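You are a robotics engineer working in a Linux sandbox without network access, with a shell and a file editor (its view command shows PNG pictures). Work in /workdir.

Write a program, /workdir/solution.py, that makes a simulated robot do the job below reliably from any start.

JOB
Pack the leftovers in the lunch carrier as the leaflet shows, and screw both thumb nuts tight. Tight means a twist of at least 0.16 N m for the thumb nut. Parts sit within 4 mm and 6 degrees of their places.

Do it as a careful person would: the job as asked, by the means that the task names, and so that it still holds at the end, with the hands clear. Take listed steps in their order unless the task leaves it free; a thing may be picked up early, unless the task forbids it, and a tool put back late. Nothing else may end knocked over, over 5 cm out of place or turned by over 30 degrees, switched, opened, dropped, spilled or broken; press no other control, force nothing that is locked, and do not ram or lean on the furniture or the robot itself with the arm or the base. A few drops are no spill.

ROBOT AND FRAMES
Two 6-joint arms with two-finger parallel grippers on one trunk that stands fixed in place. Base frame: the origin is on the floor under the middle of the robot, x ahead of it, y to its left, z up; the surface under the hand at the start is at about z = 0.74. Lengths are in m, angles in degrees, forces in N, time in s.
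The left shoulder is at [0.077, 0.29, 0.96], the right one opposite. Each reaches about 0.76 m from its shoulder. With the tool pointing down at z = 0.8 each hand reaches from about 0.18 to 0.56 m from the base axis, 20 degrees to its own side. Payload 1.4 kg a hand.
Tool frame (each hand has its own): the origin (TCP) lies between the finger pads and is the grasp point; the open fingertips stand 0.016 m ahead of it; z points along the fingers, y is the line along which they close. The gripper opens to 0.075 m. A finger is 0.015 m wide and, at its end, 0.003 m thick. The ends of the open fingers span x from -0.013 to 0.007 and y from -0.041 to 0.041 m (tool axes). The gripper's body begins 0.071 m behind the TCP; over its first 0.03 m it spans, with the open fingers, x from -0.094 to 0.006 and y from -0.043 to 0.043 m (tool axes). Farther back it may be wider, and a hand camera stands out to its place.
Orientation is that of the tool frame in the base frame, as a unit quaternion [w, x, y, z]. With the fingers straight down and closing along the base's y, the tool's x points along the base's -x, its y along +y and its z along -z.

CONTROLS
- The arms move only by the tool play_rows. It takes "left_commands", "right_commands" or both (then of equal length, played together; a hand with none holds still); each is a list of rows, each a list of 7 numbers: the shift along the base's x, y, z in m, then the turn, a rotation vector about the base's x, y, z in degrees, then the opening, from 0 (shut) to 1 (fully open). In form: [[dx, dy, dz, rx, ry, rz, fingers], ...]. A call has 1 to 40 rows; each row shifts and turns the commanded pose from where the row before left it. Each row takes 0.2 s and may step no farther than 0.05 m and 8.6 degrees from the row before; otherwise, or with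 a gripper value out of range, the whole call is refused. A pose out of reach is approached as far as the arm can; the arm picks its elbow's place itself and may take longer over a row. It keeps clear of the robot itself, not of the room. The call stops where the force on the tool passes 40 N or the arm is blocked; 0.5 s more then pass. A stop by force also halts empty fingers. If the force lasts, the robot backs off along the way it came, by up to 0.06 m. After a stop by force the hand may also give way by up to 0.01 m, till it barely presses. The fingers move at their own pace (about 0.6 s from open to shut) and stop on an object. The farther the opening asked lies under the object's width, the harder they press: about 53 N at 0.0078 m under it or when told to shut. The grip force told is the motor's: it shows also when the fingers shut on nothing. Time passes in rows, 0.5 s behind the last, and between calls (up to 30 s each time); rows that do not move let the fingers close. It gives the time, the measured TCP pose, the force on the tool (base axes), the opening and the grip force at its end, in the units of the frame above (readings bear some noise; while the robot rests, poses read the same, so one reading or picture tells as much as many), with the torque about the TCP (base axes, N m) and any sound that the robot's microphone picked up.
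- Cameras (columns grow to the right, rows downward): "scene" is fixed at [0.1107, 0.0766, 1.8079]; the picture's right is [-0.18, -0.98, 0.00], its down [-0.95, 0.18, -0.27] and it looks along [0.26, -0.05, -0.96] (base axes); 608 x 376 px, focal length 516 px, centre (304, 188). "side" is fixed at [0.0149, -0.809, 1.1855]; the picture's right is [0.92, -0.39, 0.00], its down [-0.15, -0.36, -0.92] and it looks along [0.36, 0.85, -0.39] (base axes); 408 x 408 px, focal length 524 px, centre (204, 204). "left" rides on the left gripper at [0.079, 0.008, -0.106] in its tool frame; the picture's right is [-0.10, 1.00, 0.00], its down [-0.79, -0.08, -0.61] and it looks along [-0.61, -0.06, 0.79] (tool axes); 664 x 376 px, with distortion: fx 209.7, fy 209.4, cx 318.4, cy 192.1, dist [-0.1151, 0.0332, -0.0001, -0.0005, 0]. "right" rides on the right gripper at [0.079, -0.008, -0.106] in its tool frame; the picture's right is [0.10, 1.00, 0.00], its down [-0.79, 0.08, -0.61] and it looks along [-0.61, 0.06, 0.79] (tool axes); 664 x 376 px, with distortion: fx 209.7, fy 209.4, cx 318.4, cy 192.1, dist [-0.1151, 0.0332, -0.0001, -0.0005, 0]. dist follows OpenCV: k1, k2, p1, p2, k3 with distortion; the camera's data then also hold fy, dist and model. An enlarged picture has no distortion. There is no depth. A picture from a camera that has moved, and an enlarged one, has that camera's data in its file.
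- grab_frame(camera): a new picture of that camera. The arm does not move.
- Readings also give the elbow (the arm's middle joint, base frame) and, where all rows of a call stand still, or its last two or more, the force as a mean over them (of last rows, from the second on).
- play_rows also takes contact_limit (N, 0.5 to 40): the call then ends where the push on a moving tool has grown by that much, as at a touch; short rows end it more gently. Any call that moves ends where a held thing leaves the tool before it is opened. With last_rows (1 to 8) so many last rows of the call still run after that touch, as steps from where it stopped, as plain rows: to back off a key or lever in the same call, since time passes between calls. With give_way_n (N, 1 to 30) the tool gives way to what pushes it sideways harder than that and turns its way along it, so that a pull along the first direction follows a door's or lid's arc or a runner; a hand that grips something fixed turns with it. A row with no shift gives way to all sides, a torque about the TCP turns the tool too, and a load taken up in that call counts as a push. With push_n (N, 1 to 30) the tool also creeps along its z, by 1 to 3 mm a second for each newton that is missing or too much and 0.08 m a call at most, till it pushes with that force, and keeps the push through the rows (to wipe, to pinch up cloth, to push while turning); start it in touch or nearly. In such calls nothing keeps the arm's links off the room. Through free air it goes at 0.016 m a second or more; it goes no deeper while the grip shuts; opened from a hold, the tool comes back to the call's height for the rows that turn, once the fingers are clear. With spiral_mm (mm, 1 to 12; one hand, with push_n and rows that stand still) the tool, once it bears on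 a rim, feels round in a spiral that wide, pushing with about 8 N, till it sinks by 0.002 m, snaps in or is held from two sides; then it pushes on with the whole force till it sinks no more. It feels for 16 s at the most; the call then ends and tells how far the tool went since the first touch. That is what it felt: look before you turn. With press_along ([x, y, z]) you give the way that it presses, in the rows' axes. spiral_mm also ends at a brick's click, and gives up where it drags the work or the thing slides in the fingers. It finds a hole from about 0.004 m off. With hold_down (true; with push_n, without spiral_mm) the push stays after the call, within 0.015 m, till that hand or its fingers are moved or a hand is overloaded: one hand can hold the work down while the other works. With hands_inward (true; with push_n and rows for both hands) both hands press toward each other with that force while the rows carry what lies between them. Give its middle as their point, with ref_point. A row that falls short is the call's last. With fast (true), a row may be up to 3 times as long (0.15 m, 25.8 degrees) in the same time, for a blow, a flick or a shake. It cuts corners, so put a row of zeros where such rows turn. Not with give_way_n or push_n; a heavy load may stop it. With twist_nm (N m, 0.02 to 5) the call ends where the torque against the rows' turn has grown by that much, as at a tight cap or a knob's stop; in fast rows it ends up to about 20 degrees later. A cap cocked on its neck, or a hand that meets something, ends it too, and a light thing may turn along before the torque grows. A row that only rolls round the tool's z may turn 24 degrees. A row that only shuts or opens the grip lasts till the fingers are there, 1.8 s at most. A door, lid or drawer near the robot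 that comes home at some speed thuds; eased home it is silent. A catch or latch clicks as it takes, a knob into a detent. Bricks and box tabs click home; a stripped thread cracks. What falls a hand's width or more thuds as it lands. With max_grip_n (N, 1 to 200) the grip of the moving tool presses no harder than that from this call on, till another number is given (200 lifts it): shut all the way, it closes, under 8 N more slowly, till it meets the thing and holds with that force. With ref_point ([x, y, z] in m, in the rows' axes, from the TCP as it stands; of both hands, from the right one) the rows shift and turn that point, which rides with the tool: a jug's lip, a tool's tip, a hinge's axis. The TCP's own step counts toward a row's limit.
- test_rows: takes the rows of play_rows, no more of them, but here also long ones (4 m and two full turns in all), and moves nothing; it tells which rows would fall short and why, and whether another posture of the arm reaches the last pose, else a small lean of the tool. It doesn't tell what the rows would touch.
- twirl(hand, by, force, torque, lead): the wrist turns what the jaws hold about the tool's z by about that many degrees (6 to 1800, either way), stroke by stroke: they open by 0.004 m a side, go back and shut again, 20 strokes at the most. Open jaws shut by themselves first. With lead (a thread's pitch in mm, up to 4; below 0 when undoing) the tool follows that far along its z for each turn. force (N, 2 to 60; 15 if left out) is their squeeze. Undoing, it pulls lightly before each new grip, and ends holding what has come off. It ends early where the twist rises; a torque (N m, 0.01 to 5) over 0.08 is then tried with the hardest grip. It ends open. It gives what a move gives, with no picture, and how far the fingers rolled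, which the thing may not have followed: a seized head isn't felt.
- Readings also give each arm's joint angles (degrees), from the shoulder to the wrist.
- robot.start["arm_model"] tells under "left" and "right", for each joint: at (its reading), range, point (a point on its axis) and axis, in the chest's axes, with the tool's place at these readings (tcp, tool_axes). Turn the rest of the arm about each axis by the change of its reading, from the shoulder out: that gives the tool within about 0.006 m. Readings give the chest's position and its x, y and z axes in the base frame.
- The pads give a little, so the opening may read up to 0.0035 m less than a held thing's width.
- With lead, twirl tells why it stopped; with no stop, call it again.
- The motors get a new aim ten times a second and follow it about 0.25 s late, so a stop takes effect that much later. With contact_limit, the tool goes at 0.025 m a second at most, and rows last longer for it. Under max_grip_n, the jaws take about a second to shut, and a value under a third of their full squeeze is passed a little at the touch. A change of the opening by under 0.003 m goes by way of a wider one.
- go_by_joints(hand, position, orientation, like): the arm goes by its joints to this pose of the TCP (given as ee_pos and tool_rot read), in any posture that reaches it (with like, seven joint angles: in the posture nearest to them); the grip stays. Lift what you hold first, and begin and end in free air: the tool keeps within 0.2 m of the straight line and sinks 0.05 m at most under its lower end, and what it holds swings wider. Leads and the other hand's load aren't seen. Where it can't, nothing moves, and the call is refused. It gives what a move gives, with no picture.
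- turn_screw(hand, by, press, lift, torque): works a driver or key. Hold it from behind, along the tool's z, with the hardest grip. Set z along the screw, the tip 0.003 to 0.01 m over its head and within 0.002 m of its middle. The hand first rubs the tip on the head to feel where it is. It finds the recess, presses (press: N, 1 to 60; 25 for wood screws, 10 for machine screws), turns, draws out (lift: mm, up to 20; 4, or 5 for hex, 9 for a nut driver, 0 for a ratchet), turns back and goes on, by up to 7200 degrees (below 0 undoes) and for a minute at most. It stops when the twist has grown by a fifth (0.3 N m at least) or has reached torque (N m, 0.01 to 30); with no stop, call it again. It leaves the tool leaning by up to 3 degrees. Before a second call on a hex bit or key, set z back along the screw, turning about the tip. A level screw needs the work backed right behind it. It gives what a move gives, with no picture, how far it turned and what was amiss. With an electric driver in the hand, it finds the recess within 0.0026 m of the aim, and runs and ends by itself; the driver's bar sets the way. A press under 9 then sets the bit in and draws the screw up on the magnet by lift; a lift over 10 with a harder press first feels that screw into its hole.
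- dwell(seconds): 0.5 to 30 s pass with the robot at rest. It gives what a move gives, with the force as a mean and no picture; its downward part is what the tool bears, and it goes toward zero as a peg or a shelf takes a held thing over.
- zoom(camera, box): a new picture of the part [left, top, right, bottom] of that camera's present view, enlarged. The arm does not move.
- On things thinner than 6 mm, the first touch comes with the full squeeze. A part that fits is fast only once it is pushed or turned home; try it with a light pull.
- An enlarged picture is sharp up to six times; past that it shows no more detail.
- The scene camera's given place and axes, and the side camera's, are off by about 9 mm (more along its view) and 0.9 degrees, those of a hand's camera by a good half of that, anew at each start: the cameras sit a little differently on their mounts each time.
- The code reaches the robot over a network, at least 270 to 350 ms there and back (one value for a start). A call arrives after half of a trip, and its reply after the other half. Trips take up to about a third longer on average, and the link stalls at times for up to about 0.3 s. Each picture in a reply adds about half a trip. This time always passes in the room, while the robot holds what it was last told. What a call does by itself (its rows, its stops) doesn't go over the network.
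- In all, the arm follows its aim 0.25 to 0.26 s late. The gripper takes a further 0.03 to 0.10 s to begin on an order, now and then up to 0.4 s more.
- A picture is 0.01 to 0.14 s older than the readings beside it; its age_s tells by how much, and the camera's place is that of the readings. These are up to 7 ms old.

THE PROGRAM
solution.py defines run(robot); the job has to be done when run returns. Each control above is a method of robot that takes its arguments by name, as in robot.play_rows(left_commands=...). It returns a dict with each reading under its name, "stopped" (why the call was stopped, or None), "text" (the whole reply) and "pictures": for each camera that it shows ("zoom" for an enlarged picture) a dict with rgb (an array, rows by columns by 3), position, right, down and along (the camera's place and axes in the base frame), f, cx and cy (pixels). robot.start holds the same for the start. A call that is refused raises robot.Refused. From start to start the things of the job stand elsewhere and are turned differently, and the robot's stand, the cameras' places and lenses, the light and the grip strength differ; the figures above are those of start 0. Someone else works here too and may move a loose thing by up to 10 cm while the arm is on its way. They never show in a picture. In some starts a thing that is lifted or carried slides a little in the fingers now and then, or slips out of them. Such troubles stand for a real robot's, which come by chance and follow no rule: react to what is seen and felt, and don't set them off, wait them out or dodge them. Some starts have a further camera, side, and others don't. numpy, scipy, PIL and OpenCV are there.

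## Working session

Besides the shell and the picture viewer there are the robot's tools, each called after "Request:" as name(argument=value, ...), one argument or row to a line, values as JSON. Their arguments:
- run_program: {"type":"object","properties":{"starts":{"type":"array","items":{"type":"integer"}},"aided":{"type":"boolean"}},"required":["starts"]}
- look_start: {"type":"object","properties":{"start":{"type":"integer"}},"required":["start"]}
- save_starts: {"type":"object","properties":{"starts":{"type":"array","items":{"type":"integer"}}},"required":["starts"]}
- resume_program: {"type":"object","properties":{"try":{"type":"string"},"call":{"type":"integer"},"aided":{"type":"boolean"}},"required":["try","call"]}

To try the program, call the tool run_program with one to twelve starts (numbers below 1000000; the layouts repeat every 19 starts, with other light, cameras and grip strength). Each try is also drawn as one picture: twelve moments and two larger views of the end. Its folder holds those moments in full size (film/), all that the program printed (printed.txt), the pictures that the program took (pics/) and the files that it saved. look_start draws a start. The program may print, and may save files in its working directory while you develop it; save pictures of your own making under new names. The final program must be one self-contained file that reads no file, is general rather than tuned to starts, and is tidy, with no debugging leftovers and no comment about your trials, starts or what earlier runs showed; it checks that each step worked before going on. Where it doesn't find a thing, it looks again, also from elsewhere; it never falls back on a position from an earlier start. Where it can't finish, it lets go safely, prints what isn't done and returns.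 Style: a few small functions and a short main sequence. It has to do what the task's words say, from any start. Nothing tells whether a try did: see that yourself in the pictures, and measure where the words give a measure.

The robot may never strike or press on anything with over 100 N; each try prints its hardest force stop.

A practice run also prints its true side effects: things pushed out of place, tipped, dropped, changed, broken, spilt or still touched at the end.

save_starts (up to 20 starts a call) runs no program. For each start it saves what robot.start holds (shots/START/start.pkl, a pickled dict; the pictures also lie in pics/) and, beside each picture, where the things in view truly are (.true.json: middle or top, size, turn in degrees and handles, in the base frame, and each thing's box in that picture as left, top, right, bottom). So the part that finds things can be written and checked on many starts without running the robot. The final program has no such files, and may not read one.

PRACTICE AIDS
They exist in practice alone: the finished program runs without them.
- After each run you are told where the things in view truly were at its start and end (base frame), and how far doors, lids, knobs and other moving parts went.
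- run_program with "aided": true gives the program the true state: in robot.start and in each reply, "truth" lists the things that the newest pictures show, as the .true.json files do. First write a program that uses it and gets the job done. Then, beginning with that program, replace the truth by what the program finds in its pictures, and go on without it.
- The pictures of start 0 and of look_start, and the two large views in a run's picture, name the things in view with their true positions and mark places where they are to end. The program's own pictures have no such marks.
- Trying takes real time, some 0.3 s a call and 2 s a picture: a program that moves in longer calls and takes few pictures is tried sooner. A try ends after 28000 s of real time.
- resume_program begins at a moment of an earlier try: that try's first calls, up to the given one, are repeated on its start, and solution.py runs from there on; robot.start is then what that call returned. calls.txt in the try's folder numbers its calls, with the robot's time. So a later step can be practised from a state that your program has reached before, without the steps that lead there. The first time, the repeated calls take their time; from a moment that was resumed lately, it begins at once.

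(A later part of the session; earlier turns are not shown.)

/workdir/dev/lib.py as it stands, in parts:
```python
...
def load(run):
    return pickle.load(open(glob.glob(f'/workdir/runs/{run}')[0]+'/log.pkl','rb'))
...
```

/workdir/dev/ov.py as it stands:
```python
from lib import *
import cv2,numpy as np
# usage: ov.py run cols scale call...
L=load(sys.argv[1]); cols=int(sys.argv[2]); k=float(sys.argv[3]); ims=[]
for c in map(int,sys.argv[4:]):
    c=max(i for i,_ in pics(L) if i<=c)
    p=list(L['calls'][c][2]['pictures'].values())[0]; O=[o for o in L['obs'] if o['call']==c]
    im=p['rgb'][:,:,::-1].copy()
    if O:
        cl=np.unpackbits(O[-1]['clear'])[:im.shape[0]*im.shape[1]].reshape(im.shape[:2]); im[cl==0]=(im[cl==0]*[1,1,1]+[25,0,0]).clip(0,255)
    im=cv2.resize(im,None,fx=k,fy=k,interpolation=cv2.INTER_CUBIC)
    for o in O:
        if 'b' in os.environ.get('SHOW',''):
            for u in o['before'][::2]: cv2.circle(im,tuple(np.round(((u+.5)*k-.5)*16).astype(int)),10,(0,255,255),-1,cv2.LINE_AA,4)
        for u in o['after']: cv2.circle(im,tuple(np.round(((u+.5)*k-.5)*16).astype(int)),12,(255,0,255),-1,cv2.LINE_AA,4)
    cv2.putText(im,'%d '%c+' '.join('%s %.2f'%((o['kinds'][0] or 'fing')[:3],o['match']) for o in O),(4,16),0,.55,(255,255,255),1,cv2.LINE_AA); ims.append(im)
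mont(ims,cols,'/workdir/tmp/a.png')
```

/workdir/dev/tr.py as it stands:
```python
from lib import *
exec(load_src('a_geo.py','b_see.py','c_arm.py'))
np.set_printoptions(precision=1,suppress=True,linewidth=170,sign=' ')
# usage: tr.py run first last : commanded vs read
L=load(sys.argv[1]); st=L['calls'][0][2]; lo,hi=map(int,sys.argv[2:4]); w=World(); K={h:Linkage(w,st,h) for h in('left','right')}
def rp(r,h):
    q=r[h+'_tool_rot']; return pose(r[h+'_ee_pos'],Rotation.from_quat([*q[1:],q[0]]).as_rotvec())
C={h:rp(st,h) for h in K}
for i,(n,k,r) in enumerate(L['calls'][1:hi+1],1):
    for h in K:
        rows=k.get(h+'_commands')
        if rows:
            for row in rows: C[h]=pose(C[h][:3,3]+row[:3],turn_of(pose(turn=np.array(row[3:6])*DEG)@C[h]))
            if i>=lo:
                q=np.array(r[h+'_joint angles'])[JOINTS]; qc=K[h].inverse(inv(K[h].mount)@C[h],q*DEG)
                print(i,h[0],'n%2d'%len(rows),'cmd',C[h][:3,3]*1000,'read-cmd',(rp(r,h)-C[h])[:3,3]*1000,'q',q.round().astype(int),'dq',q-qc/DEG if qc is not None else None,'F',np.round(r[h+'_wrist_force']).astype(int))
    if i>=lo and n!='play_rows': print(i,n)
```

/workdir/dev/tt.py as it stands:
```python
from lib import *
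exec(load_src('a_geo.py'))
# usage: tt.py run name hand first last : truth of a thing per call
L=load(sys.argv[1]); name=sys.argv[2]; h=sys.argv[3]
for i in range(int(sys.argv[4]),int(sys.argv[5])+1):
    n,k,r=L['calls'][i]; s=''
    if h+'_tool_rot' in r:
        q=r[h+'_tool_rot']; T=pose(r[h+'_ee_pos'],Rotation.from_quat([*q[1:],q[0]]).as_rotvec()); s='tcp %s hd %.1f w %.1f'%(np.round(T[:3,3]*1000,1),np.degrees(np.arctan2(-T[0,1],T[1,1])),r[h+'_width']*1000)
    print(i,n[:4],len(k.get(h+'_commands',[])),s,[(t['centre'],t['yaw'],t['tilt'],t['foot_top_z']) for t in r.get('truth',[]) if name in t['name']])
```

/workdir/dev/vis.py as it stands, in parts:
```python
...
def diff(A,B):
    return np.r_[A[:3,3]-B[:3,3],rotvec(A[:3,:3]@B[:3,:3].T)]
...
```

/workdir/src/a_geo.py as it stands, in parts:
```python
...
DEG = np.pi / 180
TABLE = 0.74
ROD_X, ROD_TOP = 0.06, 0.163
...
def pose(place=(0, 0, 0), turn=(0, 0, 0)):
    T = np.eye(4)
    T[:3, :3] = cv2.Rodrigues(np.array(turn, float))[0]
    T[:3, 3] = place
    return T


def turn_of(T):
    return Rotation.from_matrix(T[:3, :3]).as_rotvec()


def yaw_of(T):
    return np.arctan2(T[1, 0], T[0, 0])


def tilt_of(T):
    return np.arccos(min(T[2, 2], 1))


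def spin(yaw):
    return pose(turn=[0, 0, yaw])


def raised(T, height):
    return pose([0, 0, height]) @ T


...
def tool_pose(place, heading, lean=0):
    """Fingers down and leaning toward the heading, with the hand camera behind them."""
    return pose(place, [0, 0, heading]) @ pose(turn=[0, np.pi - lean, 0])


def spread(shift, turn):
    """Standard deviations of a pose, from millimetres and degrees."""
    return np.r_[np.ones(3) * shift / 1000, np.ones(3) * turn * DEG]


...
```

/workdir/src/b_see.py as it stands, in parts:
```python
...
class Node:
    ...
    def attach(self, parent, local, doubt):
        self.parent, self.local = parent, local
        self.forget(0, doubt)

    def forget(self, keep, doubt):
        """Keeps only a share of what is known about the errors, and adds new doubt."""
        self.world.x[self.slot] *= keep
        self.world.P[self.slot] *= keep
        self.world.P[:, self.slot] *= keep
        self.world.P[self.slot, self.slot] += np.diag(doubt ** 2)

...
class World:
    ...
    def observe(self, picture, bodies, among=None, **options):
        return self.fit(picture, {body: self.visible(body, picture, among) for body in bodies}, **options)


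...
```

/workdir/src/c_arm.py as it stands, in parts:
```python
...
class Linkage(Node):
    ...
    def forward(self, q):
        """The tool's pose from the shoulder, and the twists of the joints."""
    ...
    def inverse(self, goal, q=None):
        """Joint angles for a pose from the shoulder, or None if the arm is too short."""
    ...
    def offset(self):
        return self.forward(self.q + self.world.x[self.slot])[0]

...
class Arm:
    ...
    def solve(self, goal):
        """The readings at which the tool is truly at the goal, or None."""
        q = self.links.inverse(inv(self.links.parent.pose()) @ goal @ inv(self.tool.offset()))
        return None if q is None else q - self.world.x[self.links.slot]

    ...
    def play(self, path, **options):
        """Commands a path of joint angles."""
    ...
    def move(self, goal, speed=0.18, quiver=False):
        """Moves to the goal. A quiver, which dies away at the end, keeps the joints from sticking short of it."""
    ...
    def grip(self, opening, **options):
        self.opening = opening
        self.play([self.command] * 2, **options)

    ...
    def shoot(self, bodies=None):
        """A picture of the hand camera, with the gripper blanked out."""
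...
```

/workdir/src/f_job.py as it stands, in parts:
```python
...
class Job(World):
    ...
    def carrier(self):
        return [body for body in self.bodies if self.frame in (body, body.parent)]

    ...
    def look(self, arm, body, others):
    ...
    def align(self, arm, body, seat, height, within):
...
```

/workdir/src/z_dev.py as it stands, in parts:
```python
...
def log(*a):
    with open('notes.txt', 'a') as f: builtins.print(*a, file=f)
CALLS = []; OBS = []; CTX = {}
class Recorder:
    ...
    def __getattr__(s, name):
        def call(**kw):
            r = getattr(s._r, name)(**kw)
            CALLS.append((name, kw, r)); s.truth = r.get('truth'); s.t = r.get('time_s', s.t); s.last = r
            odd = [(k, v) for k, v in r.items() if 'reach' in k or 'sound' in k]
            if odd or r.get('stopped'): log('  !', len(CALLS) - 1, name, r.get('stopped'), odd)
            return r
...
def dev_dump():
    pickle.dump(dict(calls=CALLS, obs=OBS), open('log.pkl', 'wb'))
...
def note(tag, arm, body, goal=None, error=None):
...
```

```bash
cd /workdir/dev; ls -l --time-style=full-iso ../runs/012_start*/{solution.py,log.pkl} | awk '{print $7,$9}'; python3 ov.py 012_start17 2 1.2 247 249 282 284; python3 tr.py 012_start17 276 283; python3 tt.py 012_start17 nut right 281 284
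```

```text
20:00:18.685824707 ../runs/012_start0/log.pkl
19:53:32.539859244 ../runs/012_start0/solution.py
20:03:41.429834400 ../runs/012_start10/log.pkl
19:53:34.189805370 ../runs/012_start10/solution.py
19:58:53.473820634 ../runs/012_start12/log.pkl
19:53:33.592032952 ../runs/012_start12/solution.py
20:17:09.965873053 ../runs/012_start17/log.pkl
19:54:12.304047187 ../runs/012_start17/solution.py
20:03:50.593834838 ../runs/012_start2/log.pkl
19:54:17.729888712 ../runs/012_start2/solution.py
20:12:43.233860301 ../runs/012_start4/log.pkl
19:53:34.563112409 ../runs/012_start4/solution.py
276 r n12 cmd [378.9 -32.2 937. ] read-cmd [ 0.1 -2.8 -0.8] q [ 43  38  63  76  88 -44] dq [-0.4 -0.1  0.3  0.2 -0.4 -1.1] F [-4 -5 -3]
277 r n12 cmd [379.3 -31.2 936. ] read-cmd [ 0.5 -1.5 -1.3] q [ 43  39  62  76  88 -44] dq [-0.3  0.1  0.1  0.1 -0.4 -1.1] F [-3 -2 -2]
278 zoom
279 r n12 cmd [378.7 -32.  935.9] read-cmd [ 0.5 -1.1 -0.4] q [ 43  39  63  76  88 -45] dq [-0.2  0.   0.1  0.2 -0.4 -1.2] F [-1 -1 -2]
280 zoom
281 r n17 cmd [379.  -32.6 920.5] read-cmd [ 0.1 -0.6 -3.4] q [ 43  39  67  72  88 -45] dq [-0.2 -0.1  0.9 -0.7 -0.6 -1.3] F [-2  0 -3]
282 zoom
283 twirl
281 play 17 tcp [379.1 -33.2 917.1] hd 88.0 w 23.2 [([0.402, 0.102, 0.753], 69.0, 154, [0.739, 0.766]), ([0.38, -0.04, 0.903], 66.0, 0, [0.895, 0.911])]
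282 zoom 0  [([0.402, 0.102, 0.753], 69.0, 154, [0.739, 0.766]), ([0.38, -0.04, 0.903], 66.0, 0, [0.895, 0.911])]
283 twir 0 tcp [381.3 -52.8 901.5] hd -85.5 w 0.0 [([0.402, 0.102, 0.753], 69.0, 155, [0.739, 0.766]), ([0.38, -0.041, 0.903], -78.0, 0, [0.895, 0.911])]
284 zoom 0  [([0.402, 0.102, 0.753], 69.0, 155, [0.739, 0.766]), ([0.38, -0.041, 0.903], -78.0, 0, [0.895, 0.911])]
```

View /workdir/tmp/a.png

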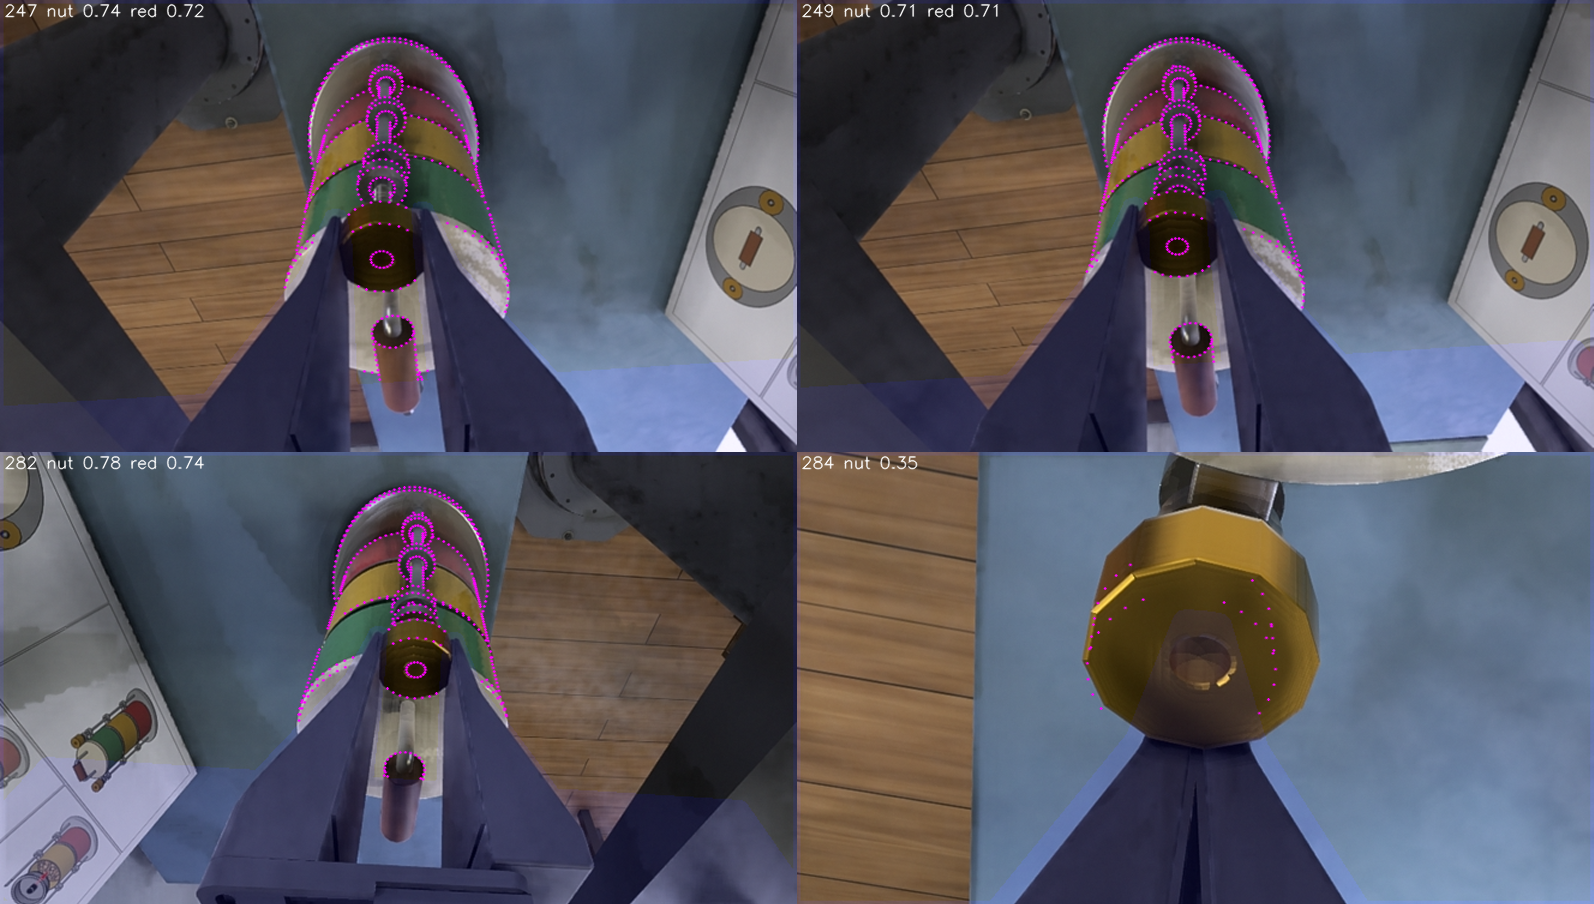

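```bash
cd /workdir; sed -n '/^pack nut/,$p' runs/012_start4/notes.txt | grep -E '^ *[0-9]+ +[0-9]+s|^  !|^pack|^shift|rolled:|^strokes|^heard' | grep -v "^{" | cut -c1-170 | head -30; echo; grep -hE "released" runs/012_start*/notes.txt | cut -c1-125 | awk '{print $1,$5,$6,$7,"r",$9,$10,$11,"m",$13,"tz",$17,"t",$19,$21,$22,$23}' | column -c 200
```

```text
pack nut left [0.    0.    0.018] 0
243  655s at grip      err   0.2  -0.1  -0.4 r  0.0  0.1  0.0 m 82 82 | true z 0.740 tilt 0 xy [-87  94] yaw -113 est z 0.7397 tilt 0.4 w 49.8
246  659s lifted       err  -0.2   0.1  -1.3 r  0.5  0.5  0.0 m 77 | true z 0.763 tilt 1 xy [-90  96] yaw -113 est z 0.7623 tilt 1.0 w 23.1
250  667s align 0.028  err   0.4  -1.6  -0.9 r  0.4 -0.1 -0.2 m 82 76 | true z 0.919 tilt 1 xy [ 0 60] yaw -85 est z 0.9177 tilt 0.6 w 23.1
252  671s align 0.021  err  -0.6  -0.8  -0.3 r  0.5 -0.2  0.0 m 83 75 | true z 0.911 tilt 1 xy [ 0 61] yaw -85 est z 0.9103 tilt 0.7 w 23.1
254  676s on tip       err   1.1   1.1   6.4 r  0.3 -0.4  0.0 m 79 78 | true z 0.898 tilt 1 xy [ 2 59] yaw -85 est z 0.8965 tilt 0.7 w 23.1
  ! 255 twirl the grip shut on nothing []
heard: thud
fingers rolled: 210.0
strokes: 2
256  708s twirled      err  24.6  36.4   0.7 r  2.3 -0.9 127.0 m 38 | true z 0.745 tilt 90 xy [15 61] yaw -69 est z 0.8910 tilt 1.9 w 0.3
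  ! 257 twirl the jaws are shut, and hold nothing []
fingers rolled: 0.0
strokes: 0
258  711s twirled      err  24.5  36.4   0.7 r  2.3 -0.9 127.0 m 34 | true z 0.745 tilt 90 xy [15 61] yaw -69 est z 0.8910 tilt 1.9 w 0.3
  ! 259 twirl the jaws are shut, and hold nothing []
fingers rolled: 0.0
strokes: 0
260  714s twirled      err  24.5  35.5   1.2 r  2.3 -1.0 127.0 m 43 | true z 0.745 tilt 90 xy [15 61] yaw -69 est z 0.8915 tilt 1.9 w 0.3
  ! 261 twirl the jaws are shut, and hold nothing []
fingers rolled: 0.0
strokes: 0
262  717s twirled      err  24.5  35.4   1.4 r  2.4 -1.0 127.0 m 43 | true z 0.745 tilt 90 xy [15 61] yaw -69 est z 0.8917 tilt 1.9 w 0.3
pack nut right [0.    0.    0.018] 0
  ! 267 play_rows stopped in row 6 (right hand): the force on the tool passed its limit at 40 N (the readings are from after the stop); the commanded pose is now the meas
bash: column: command not found
```

```bash
cd /workdir/src; cat > z_resume.py <<'E'

def resumed(robot, run, call):
    """dev: rebuilds the job as it was after a call of an earlier try"""
    L = pickle.load(open(f'/workdir/runs/{run}/log.pkl', 'rb'))
    now = robot.start; robot.start = L['calls'][0][2]; w = Job(robot); robot.start = now
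    CALLS[0] = L['calls'][0]
    o = [o for o in L['obs'] if o['call'] <= call][-1]; st = o['state']; nodes = {}
    for a, q, wd in zip(w.arms, st['q'], st['width']):
        nodes.update({a.hand + '.base': a.links.parent, a.hand + '.tool': a.tool, a.hand + '.cam': a.camera}); a.links.q = q; a.width = wd
    nodes['scene'] = w.scene; nodes.update(enumerate(w.bodies))
    for k, (loc, par) in st['local'].items():
        nodes[k].local = loc
        if isinstance(k, int): nodes[k].parent = nodes.get(par)
    w.x = o['x'].copy(); w.P = st['P'].copy()
    for a in w.arms:
        def rp(r):
            q = r[a.hand + '_tool_rot']; return pose(r[a.hand + '_ee_pos'], Rotation.from_quat([*q[1:], q[0]]).as_rotvec())
        C = a.links.mount @ a.links.forward(Arm(World(), type('R', (), dict(start=L['calls'][0][2])), a.hand).command)[0]
        for n, k, r in L['calls'][1:call + 1]:
            for row in k.get(a.hand + '_commands', []):
                C = pose(C[:3, 3] + row[:3], turn_of(pose(turn=np.array(row[3:6]) * DEG) @ C)); a.opening = row[6] * 0.075
            if r.get('stopped') and a.hand + '_commands' in k: C = rp(r)
        a.command = a.links.inverse(inv(a.links.mount) @ C, a.links.q)
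        a.load = next((b for b in w.bodies if b.parent is a.tool), None)
    first = [o for o in L['obs'] if o['cam'] != 'scene'][0]['state']['local']
    w.first_place = first[6][0][:3, 3]
    return w
def short(r, hand):
    keys = [k for k in r if k not in ('text', 'truth', 'pictures', 'time_s', 'stopped') and not k.startswith(('left', 'right', 'chest'))]
    return ' '.join('%s=%s' % (k, r[k]) for k in keys) + ' F %s Tz %.2f g %.0f' % (np.round(r[hand + '_wrist_force']).astype(int), r[hand + '_ft_torque'][2], r[hand + '_gripper_force']) + (' STOP ' + r['stopped'] if r['stopped'] else '')
E
cat > x4.py <<'E'
BAND = np.array([0.46, 0.95, 0.65, 0.65, 0.56, 0.75]) * DEG
def arc(arm, at, h0, h1, step=7.5):
    path = np.array([arm.solve(tool_pose(at, h)) for h in np.linspace(h0, h1, int(abs(h1 - h0) / DEG / step) + 2)])
    return path[1:] + arm.bias + BAND * np.tanh(np.diff(path, axis=0) / (0.1 * DEG)), path[-1]
def tell(tag, arm, nut, at):
    r = arm.robot; t = min([t for t in r.truth if t['name'] == 'thumb nut'], key=lambda t: norm(np.array(t['centre']) - at)); f = [t for t in r.truth if t['name'] == 'carrier frame'][0]
    T = arm.tool.pose()
    log(len(CALLS) - 1, tag, 'tcp', np.round((T[:3, 3] - at) * 1000, 1), 'tilt %.1f hd %.0f' % (180 - tilt_of(T) / DEG, np.arctan2(-T[0, 1], T[1, 1]) / DEG), 'w %.1f' % (arm.width * 1000), '| nut', t['foot_top_z'][0], t['yaw'], t['tilt'], 'fr', f['centre'][:2], f['yaw'], short(r.last, arm.hand))
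def run(robot):
    robot = Recorder(robot)
    try:
        job = resumed(robot, RUN, CALL)
        arm = next(a for a in job.arms if a.load); nut = arm.load
        seat = max((pose([x, 0, 0.1495]) for x in (-ROD_X, ROD_X)), key=lambda T: arm.side * (job.frame.pose() @ T)[1, 3])
        seat = seat @ spin(yaw_of(inv(job.frame.pose()) @ nut.pose()))
        job.align(arm, nut, seat, 0.021, 0.001)
        arm.move(raised(job.frame.pose() @ seat, -0.002) @ inv(nut.offset()), 0.015, quiver=True)
        job.look(arm, nut, job.carrier()); note('on', arm, nut, error=inv(job.frame.pose() @ seat) @ nut.pose())
        arm.load = None
        T = arm.tool.pose(); h = np.arctan2(-T[0, 1], T[1, 1])
        hi, lo = (75 * DEG, -45 * DEG) if arm.side > 0 else (45 * DEG, -75 * DEG)
        z = T[2, 3] - 0.003
        for k in range(24):
            at = np.r_[(job.frame.pose() @ seat)[:2, 3], z]
            if h - lo > 10 * DEG:
                path, end = arc(arm, at, h, lo)
                try: arm.play(path, twist_nm=0.1, max_grip_n=15); h = lo
                except Trouble:
                    tell('stop', arm, nut, at); T = arm.tool.pose(); h = np.arctan2(-T[0, 1], T[1, 1]); break
                tell('fwd ', arm, nut, at)
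            arm.grip(0.04)
            z = max(z - 0.0003, TABLE + 0.1495 + 0.0205); at[2] = z
            path, end = arc(arm, at, h, hi); arm.play(path); h = hi
            arm.bias = arm.bias + 0.5 * (end - arm.links.q)
            tell('back', arm, nut, at)
            if k % 4 == 0:
                nut.attach(job.frame, inv(job.frame.pose()) @ pose([*at[:2], z - 0.0205]), spread([0.3, 0.3, 3], 0.3))
                job.frame.forget(1, spread([1, 1, 0], [0, 0, 0.5]))
                job.observe(arm.shoot(job.carrier()), job.carrier()); tell('seen %.4f' % nut.pose()[2, 3], arm, nut, at)
            arm.grip(0, max_grip_n=15)
    except Trouble as e: print('TROUBLE', e)
    finally: dev_dump()
E
echo "RUN, CALL = '012_start17', 280" > x0.py; ./mk.sh a_geo.py b_see.py c_arm.py d_find.py e_plan.py f_job.py z_dev.py z_resume.py x0.py x4.py
```

```text
(no output)
```

Request:
resume_program(
  try="012_start17",
  call=280,
  aided=true,
)

```text
start 17: the program crashed; ended at 854 s after 11 calls; force stops 0; side effects: lt cover is still touched; picture: runs/013_start17/film.png
truly, at the start (base frame, m): carrier frame middle [0.514, 0.04, 0.821], turned -90.0 degrees; fried rice tier middle [0.506, 0.386, 0.762], turned -170.0 degrees; chicken tier middle [0.532, 0.234, 0.762], turned -93.0 degrees; broccoli tier middle [0.39, 0.201, 0.762], turned -92.0 degrees; inner lid middle [0.4, -0.134, 0.747], turned -15.0 degrees; inner lid middle [0.548, -0.284, 0.747], turned -77.0 degrees; carrier cover middle [0.527, -0.141, 0.762], turned -91.0 degrees; thumb nut middle [0.374, 0.023, 0.748], turned 166.0 degrees; thumb nut middle [0.361, -0.226, 0.748], turned -37.0 degrees; carrier leaflet middle [0.658, 0.04, 0.888], turned -90.0 degrees;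 short log middle [0.454, -0.58, 0.754], turned -3.0 degrees
truly, at the end (base frame, m): carrier frame middle [0.382, 0.02, 0.821], turned -92.0 degrees; fried rice tier middle [0.383, 0.02, 0.772], turned 88.0 degrees; chicken tier middle [0.383, 0.02, 0.817], turned -92.0 degrees; broccoli tier middle [0.383, 0.02, 0.863], turned -92.0 degrees; inner lid middle [0.382, 0.02, 0.834], turned 86.0 degrees; inner lid middle [0.383, 0.02, 0.788], turned -35.0 degrees; carrier cover middle [0.382, 0.02, 0.906], turned -92.0 degrees; thumb nut middle [0.402, 0.102, 0.753], turned 69.0 degrees; thumb nut middle [0.38, -0.04, 0.903], turned -97.0 degrees; carrier leaflet middle [0.658, 0.04, 0.888], turned -90.0 degrees
Traceback (most recent call last):
  File "solution.py", line 1015, in run
    job.observe(arm.shoot(job.carrier()), job.carrier()); tell('seen %.4f' % nut.pose()[2, 3], arm, nut, at)
                                                          ~~~~^^^^^^^^^^^^^^^^^^^^^^^^^^^^^^^^^^^^^^^^^^^^^^
  File "solution.py", line 984, in tell
    log(len(CALLS) - 1, tag, 'tcp', np.round((T[:3, 3] - at) * 1000, 1), 'tilt %.1f hd %.0f' % (180 - tilt_of(T) / DEG, np.arctan2(-T[0, 1], T[1, 1]) / DEG), 'w %.1f' % (arm.width * 1000), '| nut', t['foot_top_z'][0], t['yaw'], t['tilt'], 'fr', f['centre'][:2], f['yaw'], short(r.last, arm.hand))
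                                                                                                                                                                                                                                                                                ~~~~~^^^^^^^^^^^^^^^^^^
  File "solution.py", line 975, in short
    return ' '.join('%s=%s' % (k, r[k]) for k in keys) + ' F %s Tz %.2f g %.0f' % (np.round(r[hand + '_wrist_force']).astype(int), r[hand + '_ft_torque'][2], r[hand + '_gripper_force']) + (' STOP ' + r['stopped'] if r['stopped'] else '')
                                                                                            ~^^^^^^^^^^^^^^^^^^^^^^^
KeyError: 'right_wrist_force'
```

```bash
cd /workdir; cut -c1-200 runs/013_start17/notes.txt; ls -l --time-style=full-iso runs/013_start17/{solution.py,log.pkl} | awk '{print $7,$9}'; cd src; sed -i "s/s.t = r.get('time_s', s.t); s.last = r/s.t = r.get('time_s', s.t); s.last = r if 'time_s' in r else getattr(s, 'last', None)/" z_dev.py; ./mk.sh a_geo.py b_see.py c_arm.py d_find.py e_plan.py f_job.py z_dev.py z_resume.py x0.py x4.py
```

```text
  5  832s align 0.021  err  -0.4   0.4   0.1 r -0.1 -0.1  0.1 m 74 72 | true z 0.913 tilt 1 xy [ -2 -62] yaw 66 est z 0.9127 tilt 0.1 w 23.2
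  7  838s on           err  -1.0  -2.6   9.8 r -1.3 -0.2 -0.1 m 75 71 | true z 0.903 tilt 1 xy [  1 -62] yaw 66 est z 0.9013 tilt 1.4 w 23.2
8 fwd  tcp [ 0.3  0.1 -4.4] tilt 1.0 hd -75 w 23.6 | nut 0.895 -97.0 0 fr [0.382, 0.02] -92.0  F [6 4 1] Tz 0.10 g 18
10 back tcp [ 3.9 -0.7  0.6] tilt 0.8 hd 45 w 39.7 | nut 0.895 -97.0 0 fr [0.382, 0.02] -92.0  F [3 3 1] Tz -0.04 g 0
21:20:03.979620949 runs/013_start17/log.pkl
20:57:02.547160899 runs/013_start17/solution.py
```

Request:
resume_program(
  try="012_start17",
  call=280,
  aided=true,
)

```text
start 17: the program ran to its end; ended at 1148 s after 93 calls; force stops 0; side effects: lt nut1 is still touched; picture: runs/014_start17/film.png
truly, at the start (base frame, m): carrier frame middle [0.514, 0.04, 0.821], turned -90.0 degrees; fried rice tier middle [0.506, 0.386, 0.762], turned -170.0 degrees; chicken tier middle [0.532, 0.234, 0.762], turned -93.0 degrees; broccoli tier middle [0.39, 0.201, 0.762], turned -92.0 degrees; inner lid middle [0.4, -0.134, 0.747], turned -15.0 degrees; inner lid middle [0.548, -0.284, 0.747], turned -77.0 degrees; carrier cover middle [0.527, -0.141, 0.762], turned -91.0 degrees; thumb nut middle [0.374, 0.023, 0.748], turned 166.0 degrees; thumb nut middle [0.361, -0.226, 0.748], turned -37.0 degrees; carrier leaflet middle [0.658, 0.04, 0.888], turned -90.0 degrees; short log middle [0.454, -0.58, 0.754], turned -3.0 degrees
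truly, at the end (base frame, m): carrier frame middle [0.372, 0.032, 0.821], turned -88.0 degrees; fried rice tier middle [0.373, 0.032, 0.772], turned 92.0 degrees; chicken tier middle [0.372, 0.032, 0.817], turned -88.0 degrees; broccoli tier middle [0.373, 0.032, 0.863], turned -88.0 degrees; inner lid middle [0.372, 0.032, 0.834], turned 90.0 degrees; inner lid middle [0.373, 0.032, 0.788], turned -30.0 degrees; carrier cover middle [0.372, 0.028, 0.913], turned -87.0 degrees; thumb nut middle [0.401, 0.108, 0.748], turned 50.0 degrees; thumb nut middle [0.374, -0.028, 0.896], turned 171.0 degrees; carrier leaflet middle [0.658, 0.04, 0.888], turned -90.0 degrees
```

```bash
cd /workdir; cut -c1-160 runs/014_start17/notes.txt
```

```text
  5  832s align 0.021  err   0.1  -0.6   1.1 r -0.2 -0.2  0.0 m 71 72 | true z 0.915 tilt 1 xy [ -1 -62] yaw 66 est z 0.9137 tilt 0.2 w 23.1
  7  838s on           err   1.4  -0.5   2.0 r -0.6 -0.6 -0.0 m 81 71 | true z 0.895 tilt 0 xy [ -2 -60] yaw 66 est z 0.8936 tilt 0.8 w 23.1
8 fwd  tcp [-0.1  0.8  2.4] tilt 0.8 hd -75 w 23.5 | nut 0.895 -97.0 0 fr [0.382, 0.02] -92.0  F [4 2 2] Tz 0.11 g 18
10 back tcp [ 6.5 -0.5  2.1] tilt 1.4 hd 45 w 39.6 | nut 0.895 -97.0 0 fr [0.382, 0.02] -92.0  F [10  5  4] Tz -0.11 g 0
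11 seen 0.8936 tcp [ 7.4 -1.5  1.1] tilt 1.3 hd 45 w 39.6 | nut 0.895 -97.0 0 fr [0.382, 0.02] -92.0  F [10  5  4] Tz -0.11 g 0
13 fwd  tcp [ 1.4 -3.5  1.4] tilt 1.1 hd -75 w 24.8 | nut 0.894 142.0 0 fr [0.382, 0.019] -92.0  F [7 2 3] Tz 0.13 g 13
15 back tcp [ 7.5 -0.7  0.7] tilt 1.3 hd 45 w 39.8 | nut 0.894 142.0 0 fr [0.382, 0.02] -92.0  F [8 2 2] Tz -0.17 g 0
17 fwd  tcp [ 1.2 -5.1  0.7] tilt 1.9 hd -76 w 23.9 | nut 0.894 31.0 0 fr [0.382, 0.019] -92.0  F [9 3 4] Tz 0.06 g 14
19 back tcp [ 5.3 -2.1  0.8] tilt 1.0 hd 44 w 39.5 | nut 0.894 31.0 0 fr [0.382, 0.019] -92.0  F [5 0 0] Tz -0.20 g 0
21 fwd  tcp [ 0.3 -1.8  0.6] tilt 1.2 hd -75 w 23.8 | nut 0.894 -95.0 0 fr [0.382, 0.019] -92.0  F [10  4  3] Tz 0.06 g 10
23 back tcp [ 4.6 -1.9  1.1] tilt 0.8 hd 44 w 39.5 | nut 0.894 -95.0 0 fr [0.382, 0.019] -92.0  F [ 2 -4  2] Tz -0.29 g 0
25 fwd  tcp [-0.  -1.8  0.6] tilt 1.3 hd -75 w 25.6 | nut 0.893 145.0 0 fr [0.382, 0.02] -92.0  F [9 2 3] Tz 0.08 g 11
27 back tcp [ 4.6 -2.5 -0. ] tilt 0.7 hd 44 w 39.7 | nut 0.893 145.0 0 fr [0.382, 0.02] -92.0  F [ 6 -1  2] Tz -0.28 g 0
28 seen 0.8924 tcp [ 6.3 -3.1 -0.8] tilt 0.9 hd 44 w 39.7 | nut 0.893 145.0 0 fr [0.382, 0.02] -92.0  F [ 6 -1  2] Tz -0.28 g 0
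30 fwd  tcp [ 0.8 -1.1 -0.3] tilt 1.4 hd -75 w 23.7 | nut 0.893 38.0 0 fr [0.382, 0.019] -92.0  F [7 1 3] Tz 0.06 g 13
32 back tcp [ 4.6 -2.6  1.2] tilt 1.2 hd 45 w 39.2 | nut 0.893 37.0 0 fr [0.382, 0.019] -92.0  F [9 0 2] Tz -0.30 g 0
34 fwd  tcp [ 0.2 -1.2  0.2] tilt 1.3 hd -75 w 25.2 | nut 0.893 -83.0 0 fr [0.382, 0.019] -92.0  F [ 4 -2  1] Tz 0.06 g 8
36 back tcp [ 4.2 -2.8  1.6] tilt 1.0 hd 45 w 39.6 | nut 0.893 -83.0 0 fr [0.382, 0.019] -92.0  F [ 7 -1  1] Tz -0.39 g 0
38 fwd  tcp [-0.7  1.7  0.5] tilt 0.8 hd -75 w 23.5 | nut 0.892 173.0 0 fr [0.382, 0.019] -92.0  F [7 0 3] Tz 0.06 g 13
40 back tcp [ 3.3 -2.9  0.7] tilt 0.7 hd 44 w 39.3 | nut 0.893 176.0 0 fr [0.381, 0.02] -92.0  F [13  4  5] Tz -0.48 g 0
42 fwd  tcp [-1.   0.3 -0.3] tilt 0.9 hd -75 w 25.0 | nut 0.892 57.0 0 fr [0.381, 0.02] -92.0  F [9 0 3] Tz 0.07 g 13
44 back tcp [ 3.1 -2.4  0.9] tilt 0.7 hd 45 w 39.6 | nut 0.892 61.0 0 fr [0.381, 0.02] -92.0  F [11  1  4] Tz -0.39 g 0
45 seen 0.8911 tcp [ 5.2 -3.4 -0.5] tilt 0.8 hd 44 w 39.6 | nut 0.892 61.0 0 fr [0.381, 0.02] -92.0  F [11  1  4] Tz -0.39 g 0
47 fwd  tcp [-1.2 -1.2 -0.5] tilt 1.9 hd -75 w 23.6 | nut 0.892 -51.0 0 fr [0.38, 0.02] -93.0  F [9 0 5] Tz 0.07 g 11
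49 back tcp [2.5 0.7 0.8] tilt 0.7 hd 45 w 39.0 | nut 0.893 -48.0 1 fr [0.379, 0.022] -92.0  F [ 8 -1  1] Tz -0.43 g 0
51 fwd  tcp [-0.8  0.2 -0.3] tilt 1.5 hd -75 w 25.1 | nut 0.891 -168.0 0 fr [0.379, 0.021] -92.0  F [12  1  3] Tz 0.10 g 14
53 back tcp [ 2.2 -2.7 -0.8] tilt 0.4 hd 45 w 39.5 | nut 0.892 -160.0 0 fr [0.379, 0.022] -92.0  F [10  1  4] Tz -0.44 g 0
55 fwd  tcp [-3.2  2.  -1. ] tilt 0.8 hd -75 w 23.6 | nut 0.891 84.0 0 fr [0.378, 0.022] -93.0  F [11  2  2] Tz 0.07 g 16
57 back tcp [ 0.3 -0.7  0.9] tilt 0.4 hd 45 w 39.3 | nut 0.892 90.0 1 fr [0.378, 0.023] -92.0  F [ 8 -1  4] Tz -0.39 g 0
59 fwd  tcp [-3.   3.4 -0.1] tilt 0.7 hd -75 w 25.1 | nut 0.891 -28.0 0 fr [0.378, 0.023] -92.0  F [9 0 3] Tz 0.04 g 13
61 back tcp [-0.7 -1.4  0.5] tilt 0.2 hd 45 w 39.4 | nut 0.892 -24.0 1 fr [0.377, 0.023] -92.0  F [11  1  4] Tz -0.33 g 0
62 seen 0.8901 tcp [ 2.6 -3.6 -1. ] tilt 0.6 hd 45 w 39.4 | nut 0.892 -24.0 1 fr [0.377, 0.023] -92.0  F [11  1  4] Tz -0.33 g 0
64 fwd  tcp [-5.9  0.9 -0.7] tilt 2.2 hd -74 w 23.9 | nut 0.891 -141.0 0 fr [0.374, 0.022] -95.0  F [ 2 -5  0] Tz 0.14 g 14
66 back tcp [-1.4  1.2  0.1] tilt 0.2 hd 45 w 39.2 | nut 0.892 -137.0 1 fr [0.373, 0.025] -92.0  F [ 5 -4  2] Tz -0.43 g 0
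68 fwd  tcp [-3.3  2.  -0.8] tilt 0.7 hd -75 w 25.1 | nut 0.89 105.0 0 fr [0.374, 0.025] -93.0  F [12  1  3] Tz 0.11 g 12
70 back tcp [-0.6 -1.  -0.3] tilt 0.6 hd 45 w 39.9 | nut 0.891 105.0 0 fr [0.373, 0.025] -92.0  F [11  2  3] Tz -0.48 g 0
72 fwd  tcp [-3.5  2.5 -1.5] tilt 0.5 hd -74 w 23.6 | nut 0.89 -6.0 0 fr [0.373, 0.025] -92.0  F [ 4 -3  1] Tz 0.07 g 13
74 back tcp [ 0.1  1.4 -0.9] tilt 0.3 hd 45 w 39.4 | nut 0.89 -2.0 0 fr [0.373, 0.027] -91.0  F [ 8 -2  2] Tz -0.42 g 0
76 fwd  tcp [-3.8  4.1 -1.9] tilt 0.3 hd -74 w 25.4 | nut 0.89 -121.0 0 fr [0.373, 0.027] -91.0  F [ 2 -3 -1] Tz 0.06 g 13
78 back tcp [-0.8 -0.6 -1. ] tilt 0.2 hd 45 w 39.8 | nut 0.89 -120.0 0 fr [0.373, 0.027] -91.0  F [ 2 -4  0] Tz -0.45 g 0
79 seen 0.8894 tcp [ 2.5 -3.5 -1.6] tilt 0.2 hd 45 w 39.8 | nut 0.89 -120.0 0 fr [0.373, 0.027] -91.0  F [ 2 -4  0] Tz -0.45 g 0
81 fwd  tcp [-2.4  2.7 -1.5] tilt 0.8 hd -74 w 24.1 | nut 0.889 130.0 0 fr [0.372, 0.027] -92.0  F [8 1 1] Tz 0.07 g 12
83 back tcp [-0.9 -0.8  1.1] tilt 0.2 hd 45 w 39.0 | nut 0.89 132.0 1 fr [0.371, 0.028] -92.0  F [10  0  3] Tz -0.37 g 0
85 fwd  tcp [-2.5  4.7  0.1] tilt 0.6 hd -75 w 25.5 | nut 0.889 14.0 0 fr [0.372, 0.028] -92.0  F [9 0 3] Tz 0.06 g 13
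87 back tcp [ 0.8 -0.2 -0.6] tilt 0.1 hd 45 w 39.8 | nut 0.89 15.0 1 fr [0.371, 0.029] -90.0  F [ 6 -2  3] Tz -0.41 g 0
89 fwd  tcp [-1.6  5.7 -1.1] tilt 0.4 hd -74 w 23.7 | nut 0.889 -96.0 0 fr [0.372, 0.029] -90.0  F [10  4  1] Tz 0.14 g 11
91 back tcp [0.5 0.5 0.6] tilt 0.2 hd 45 w 38.9 | nut 0.889 -95.0 1 fr [0.371, 0.032] -88.0  F [9 0 4] Tz -0.38 g 0
  ! 93 play_rows stopped in row 16 (right hand): the torque grew by the amount asked; the commanded pose is now the measured one []
93 stop tcp [ 1.4  8.4 -1.3] tilt 1.9 hd -54 w 25.6 | nut 0.888 171.0 0 fr [0.372, 0.032] -88.0 stopped in row 16 (right hand)=the torque grew by the amount ask
```

```bash
cd /workdir/dev; python3 ov.py 012_start17 2 1.3 210 212 222 230; ls ../shots | tr '\n' ' '; ls ../shots/0 ../shots/0/pics; python3 - <<'E'
import json,glob
for s in range(19):
    try:
        t={}
        for f in glob.glob(f'/workdir/shots/{s}/pics/*.true.json'):
            d=json.load(open(f)); d=d if isinstance(d,list) else d.get('things',d)
            for x in d: t[(x['name'],tuple(x['centre']))]=x
        g=lambda n:[(x['centre'][:2]) for x in t.values() if x['name']==n]
        print(s,'fr',g('carrier frame'),[x['yaw'] for x in t.values() if x['name']=='carrier frame'],'leaf',g('carrier leaflet'),'nuts',g('thumb nut'))
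    except Exception as e: print(s,e)
print([x for x in t.values() if 'leaflet' in x['name'] or 'cover' in x['name'] or 'nut' in x['name']][:3])
E
```

```text
0 1 10 11 12 13 14 15 16 17 18 2 3 4 5 6 7 8 9 ../shots/0:
pics
start.pkl

../shots/0/pics:
000_left.json
000_left.png
000_left.true.json
000_right.json
000_right.png
000_right.true.json
000_scene.json
000_scene.png
000_scene.true.json
000_side.json
000_side.png
000_side.true.json
0 fr [[0.464, -0.01]] [-90.0] leaf [[0.613, -0.014]] nuts [[0.315, 0.007], [0.372, 0.045]]
1 fr [[0.473, -0.009]] [-91.0] leaf [[0.613, -0.024]] nuts [[0.376, 0.073], [0.351, 0.001]]
2 fr [[0.47, 0.037]] [-89.0] leaf [[0.664, 0.06]] nuts [[0.562, 0.353], [0.377, 0.361]]
3 fr [[0.514, 0.09]] [-90.0] leaf [[0.658, 0.09]] nuts [[0.393, 0.406], [0.405, -0.162]]
4 fr [[0.464, -0.01]] [-90.0] leaf [[0.616, -0.021]] nuts [[0.379, -0.027], [0.313, 0.032]]
5 fr [[0.464, -0.01]] [-90.0] leaf [[0.608, -0.01]] nuts [[0.347, -0.045], [0.297, 0.017]]
6 fr [[0.514, -0.01]] [-90.0] leaf [[0.658, -0.01]] nuts [[0.359, 0.023], [0.406, 0.01]]
7 fr [[0.493, 0.05]] [-90.0] leaf [[0.658, 0.04]] nuts [[0.359, 0.054], [0.38, -0.032]]
8 fr [[0.464, -0.01]] [-90.0] leaf [[0.611, 0.061]] nuts [[0.321, 0.053], [0.358, -0.044]]
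9 fr [[0.521, -0.01]] [-87.0] leaf [[0.663, -0.039]] nuts [[0.382, 0.058], [0.418, -0.018]]
10 fr [[0.46, 0.004]] [-89.0] leaf [[0.608, -0.01]] nuts [[0.366, 0.403], [0.302, -0.043]]
11 fr [[0.526, 0.026]] [-89.0] leaf [[0.664, 0.041]] nuts [[0.432, 0.043], [0.412, 0.108]]
12 fr [[0.464, 0.09]] [-90.0] leaf [[0.61, 0.086]] nuts [[0.302, 0.166], [0.604, -0.183]]
13 fr [[0.474, 0.007]] [-94.0] leaf [[0.608, -0.01]] nuts [[0.328, 0.072], [0.315, -0.015]]
14 fr [[0.464, -0.01]] [-90.0] leaf [[0.608, -0.01]] nuts [[0.349, -0.013], [0.426, 0.281]]
15 fr [[0.464, -0.01]] [-90.0] leaf [[0.608, -0.01]] nuts [[0.53, 0.316], [0.383, -0.188]]
16 fr [[0.462, -0.024]] [-93.0] leaf [[0.617, 0.007]] nuts [[0.311, -0.018], [0.367, -0.235]]
17 fr [[0.514, 0.04]] [-90.0] leaf [[0.658, 0.04]] nuts [[0.374, 0.023], [0.361, -0.226]]
18 fr [[0.464, -0.01]] [-90.0] leaf [[0.608, -0.01]] nuts [[0.342, 0.362], [0.325, 0.034]]
[{'name': 'carrier cover', 'centre': [0.475, -0.186, 0.762], 'size': [0.137, 0.096, 0.044], 'yaw': -89.0, 'tilt': 0, 'foot_top_z': [0.74, 0.784], 'box': [141, 180, 199, 216]}, {'name': 'thumb nut', 'centre': [0.342, 0.362, 0.748], 'size': [0.026, 0.026, 0.016], 'yaw': 157.0, 'tilt': 0, 'foot_top_z': [0.74, 0.756], 'box': [428, 99, 446, 116]}, {'name': 'thumb nut', 'centre': [0.325, 0.034, 0.748], 'size': [0.026, 0.026, 0.016], 'yaw': 1.0, 'tilt': 0, 'foot_top_z': [0.74, 0.756], 'box': [236, 109, 253, 126]}]
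```

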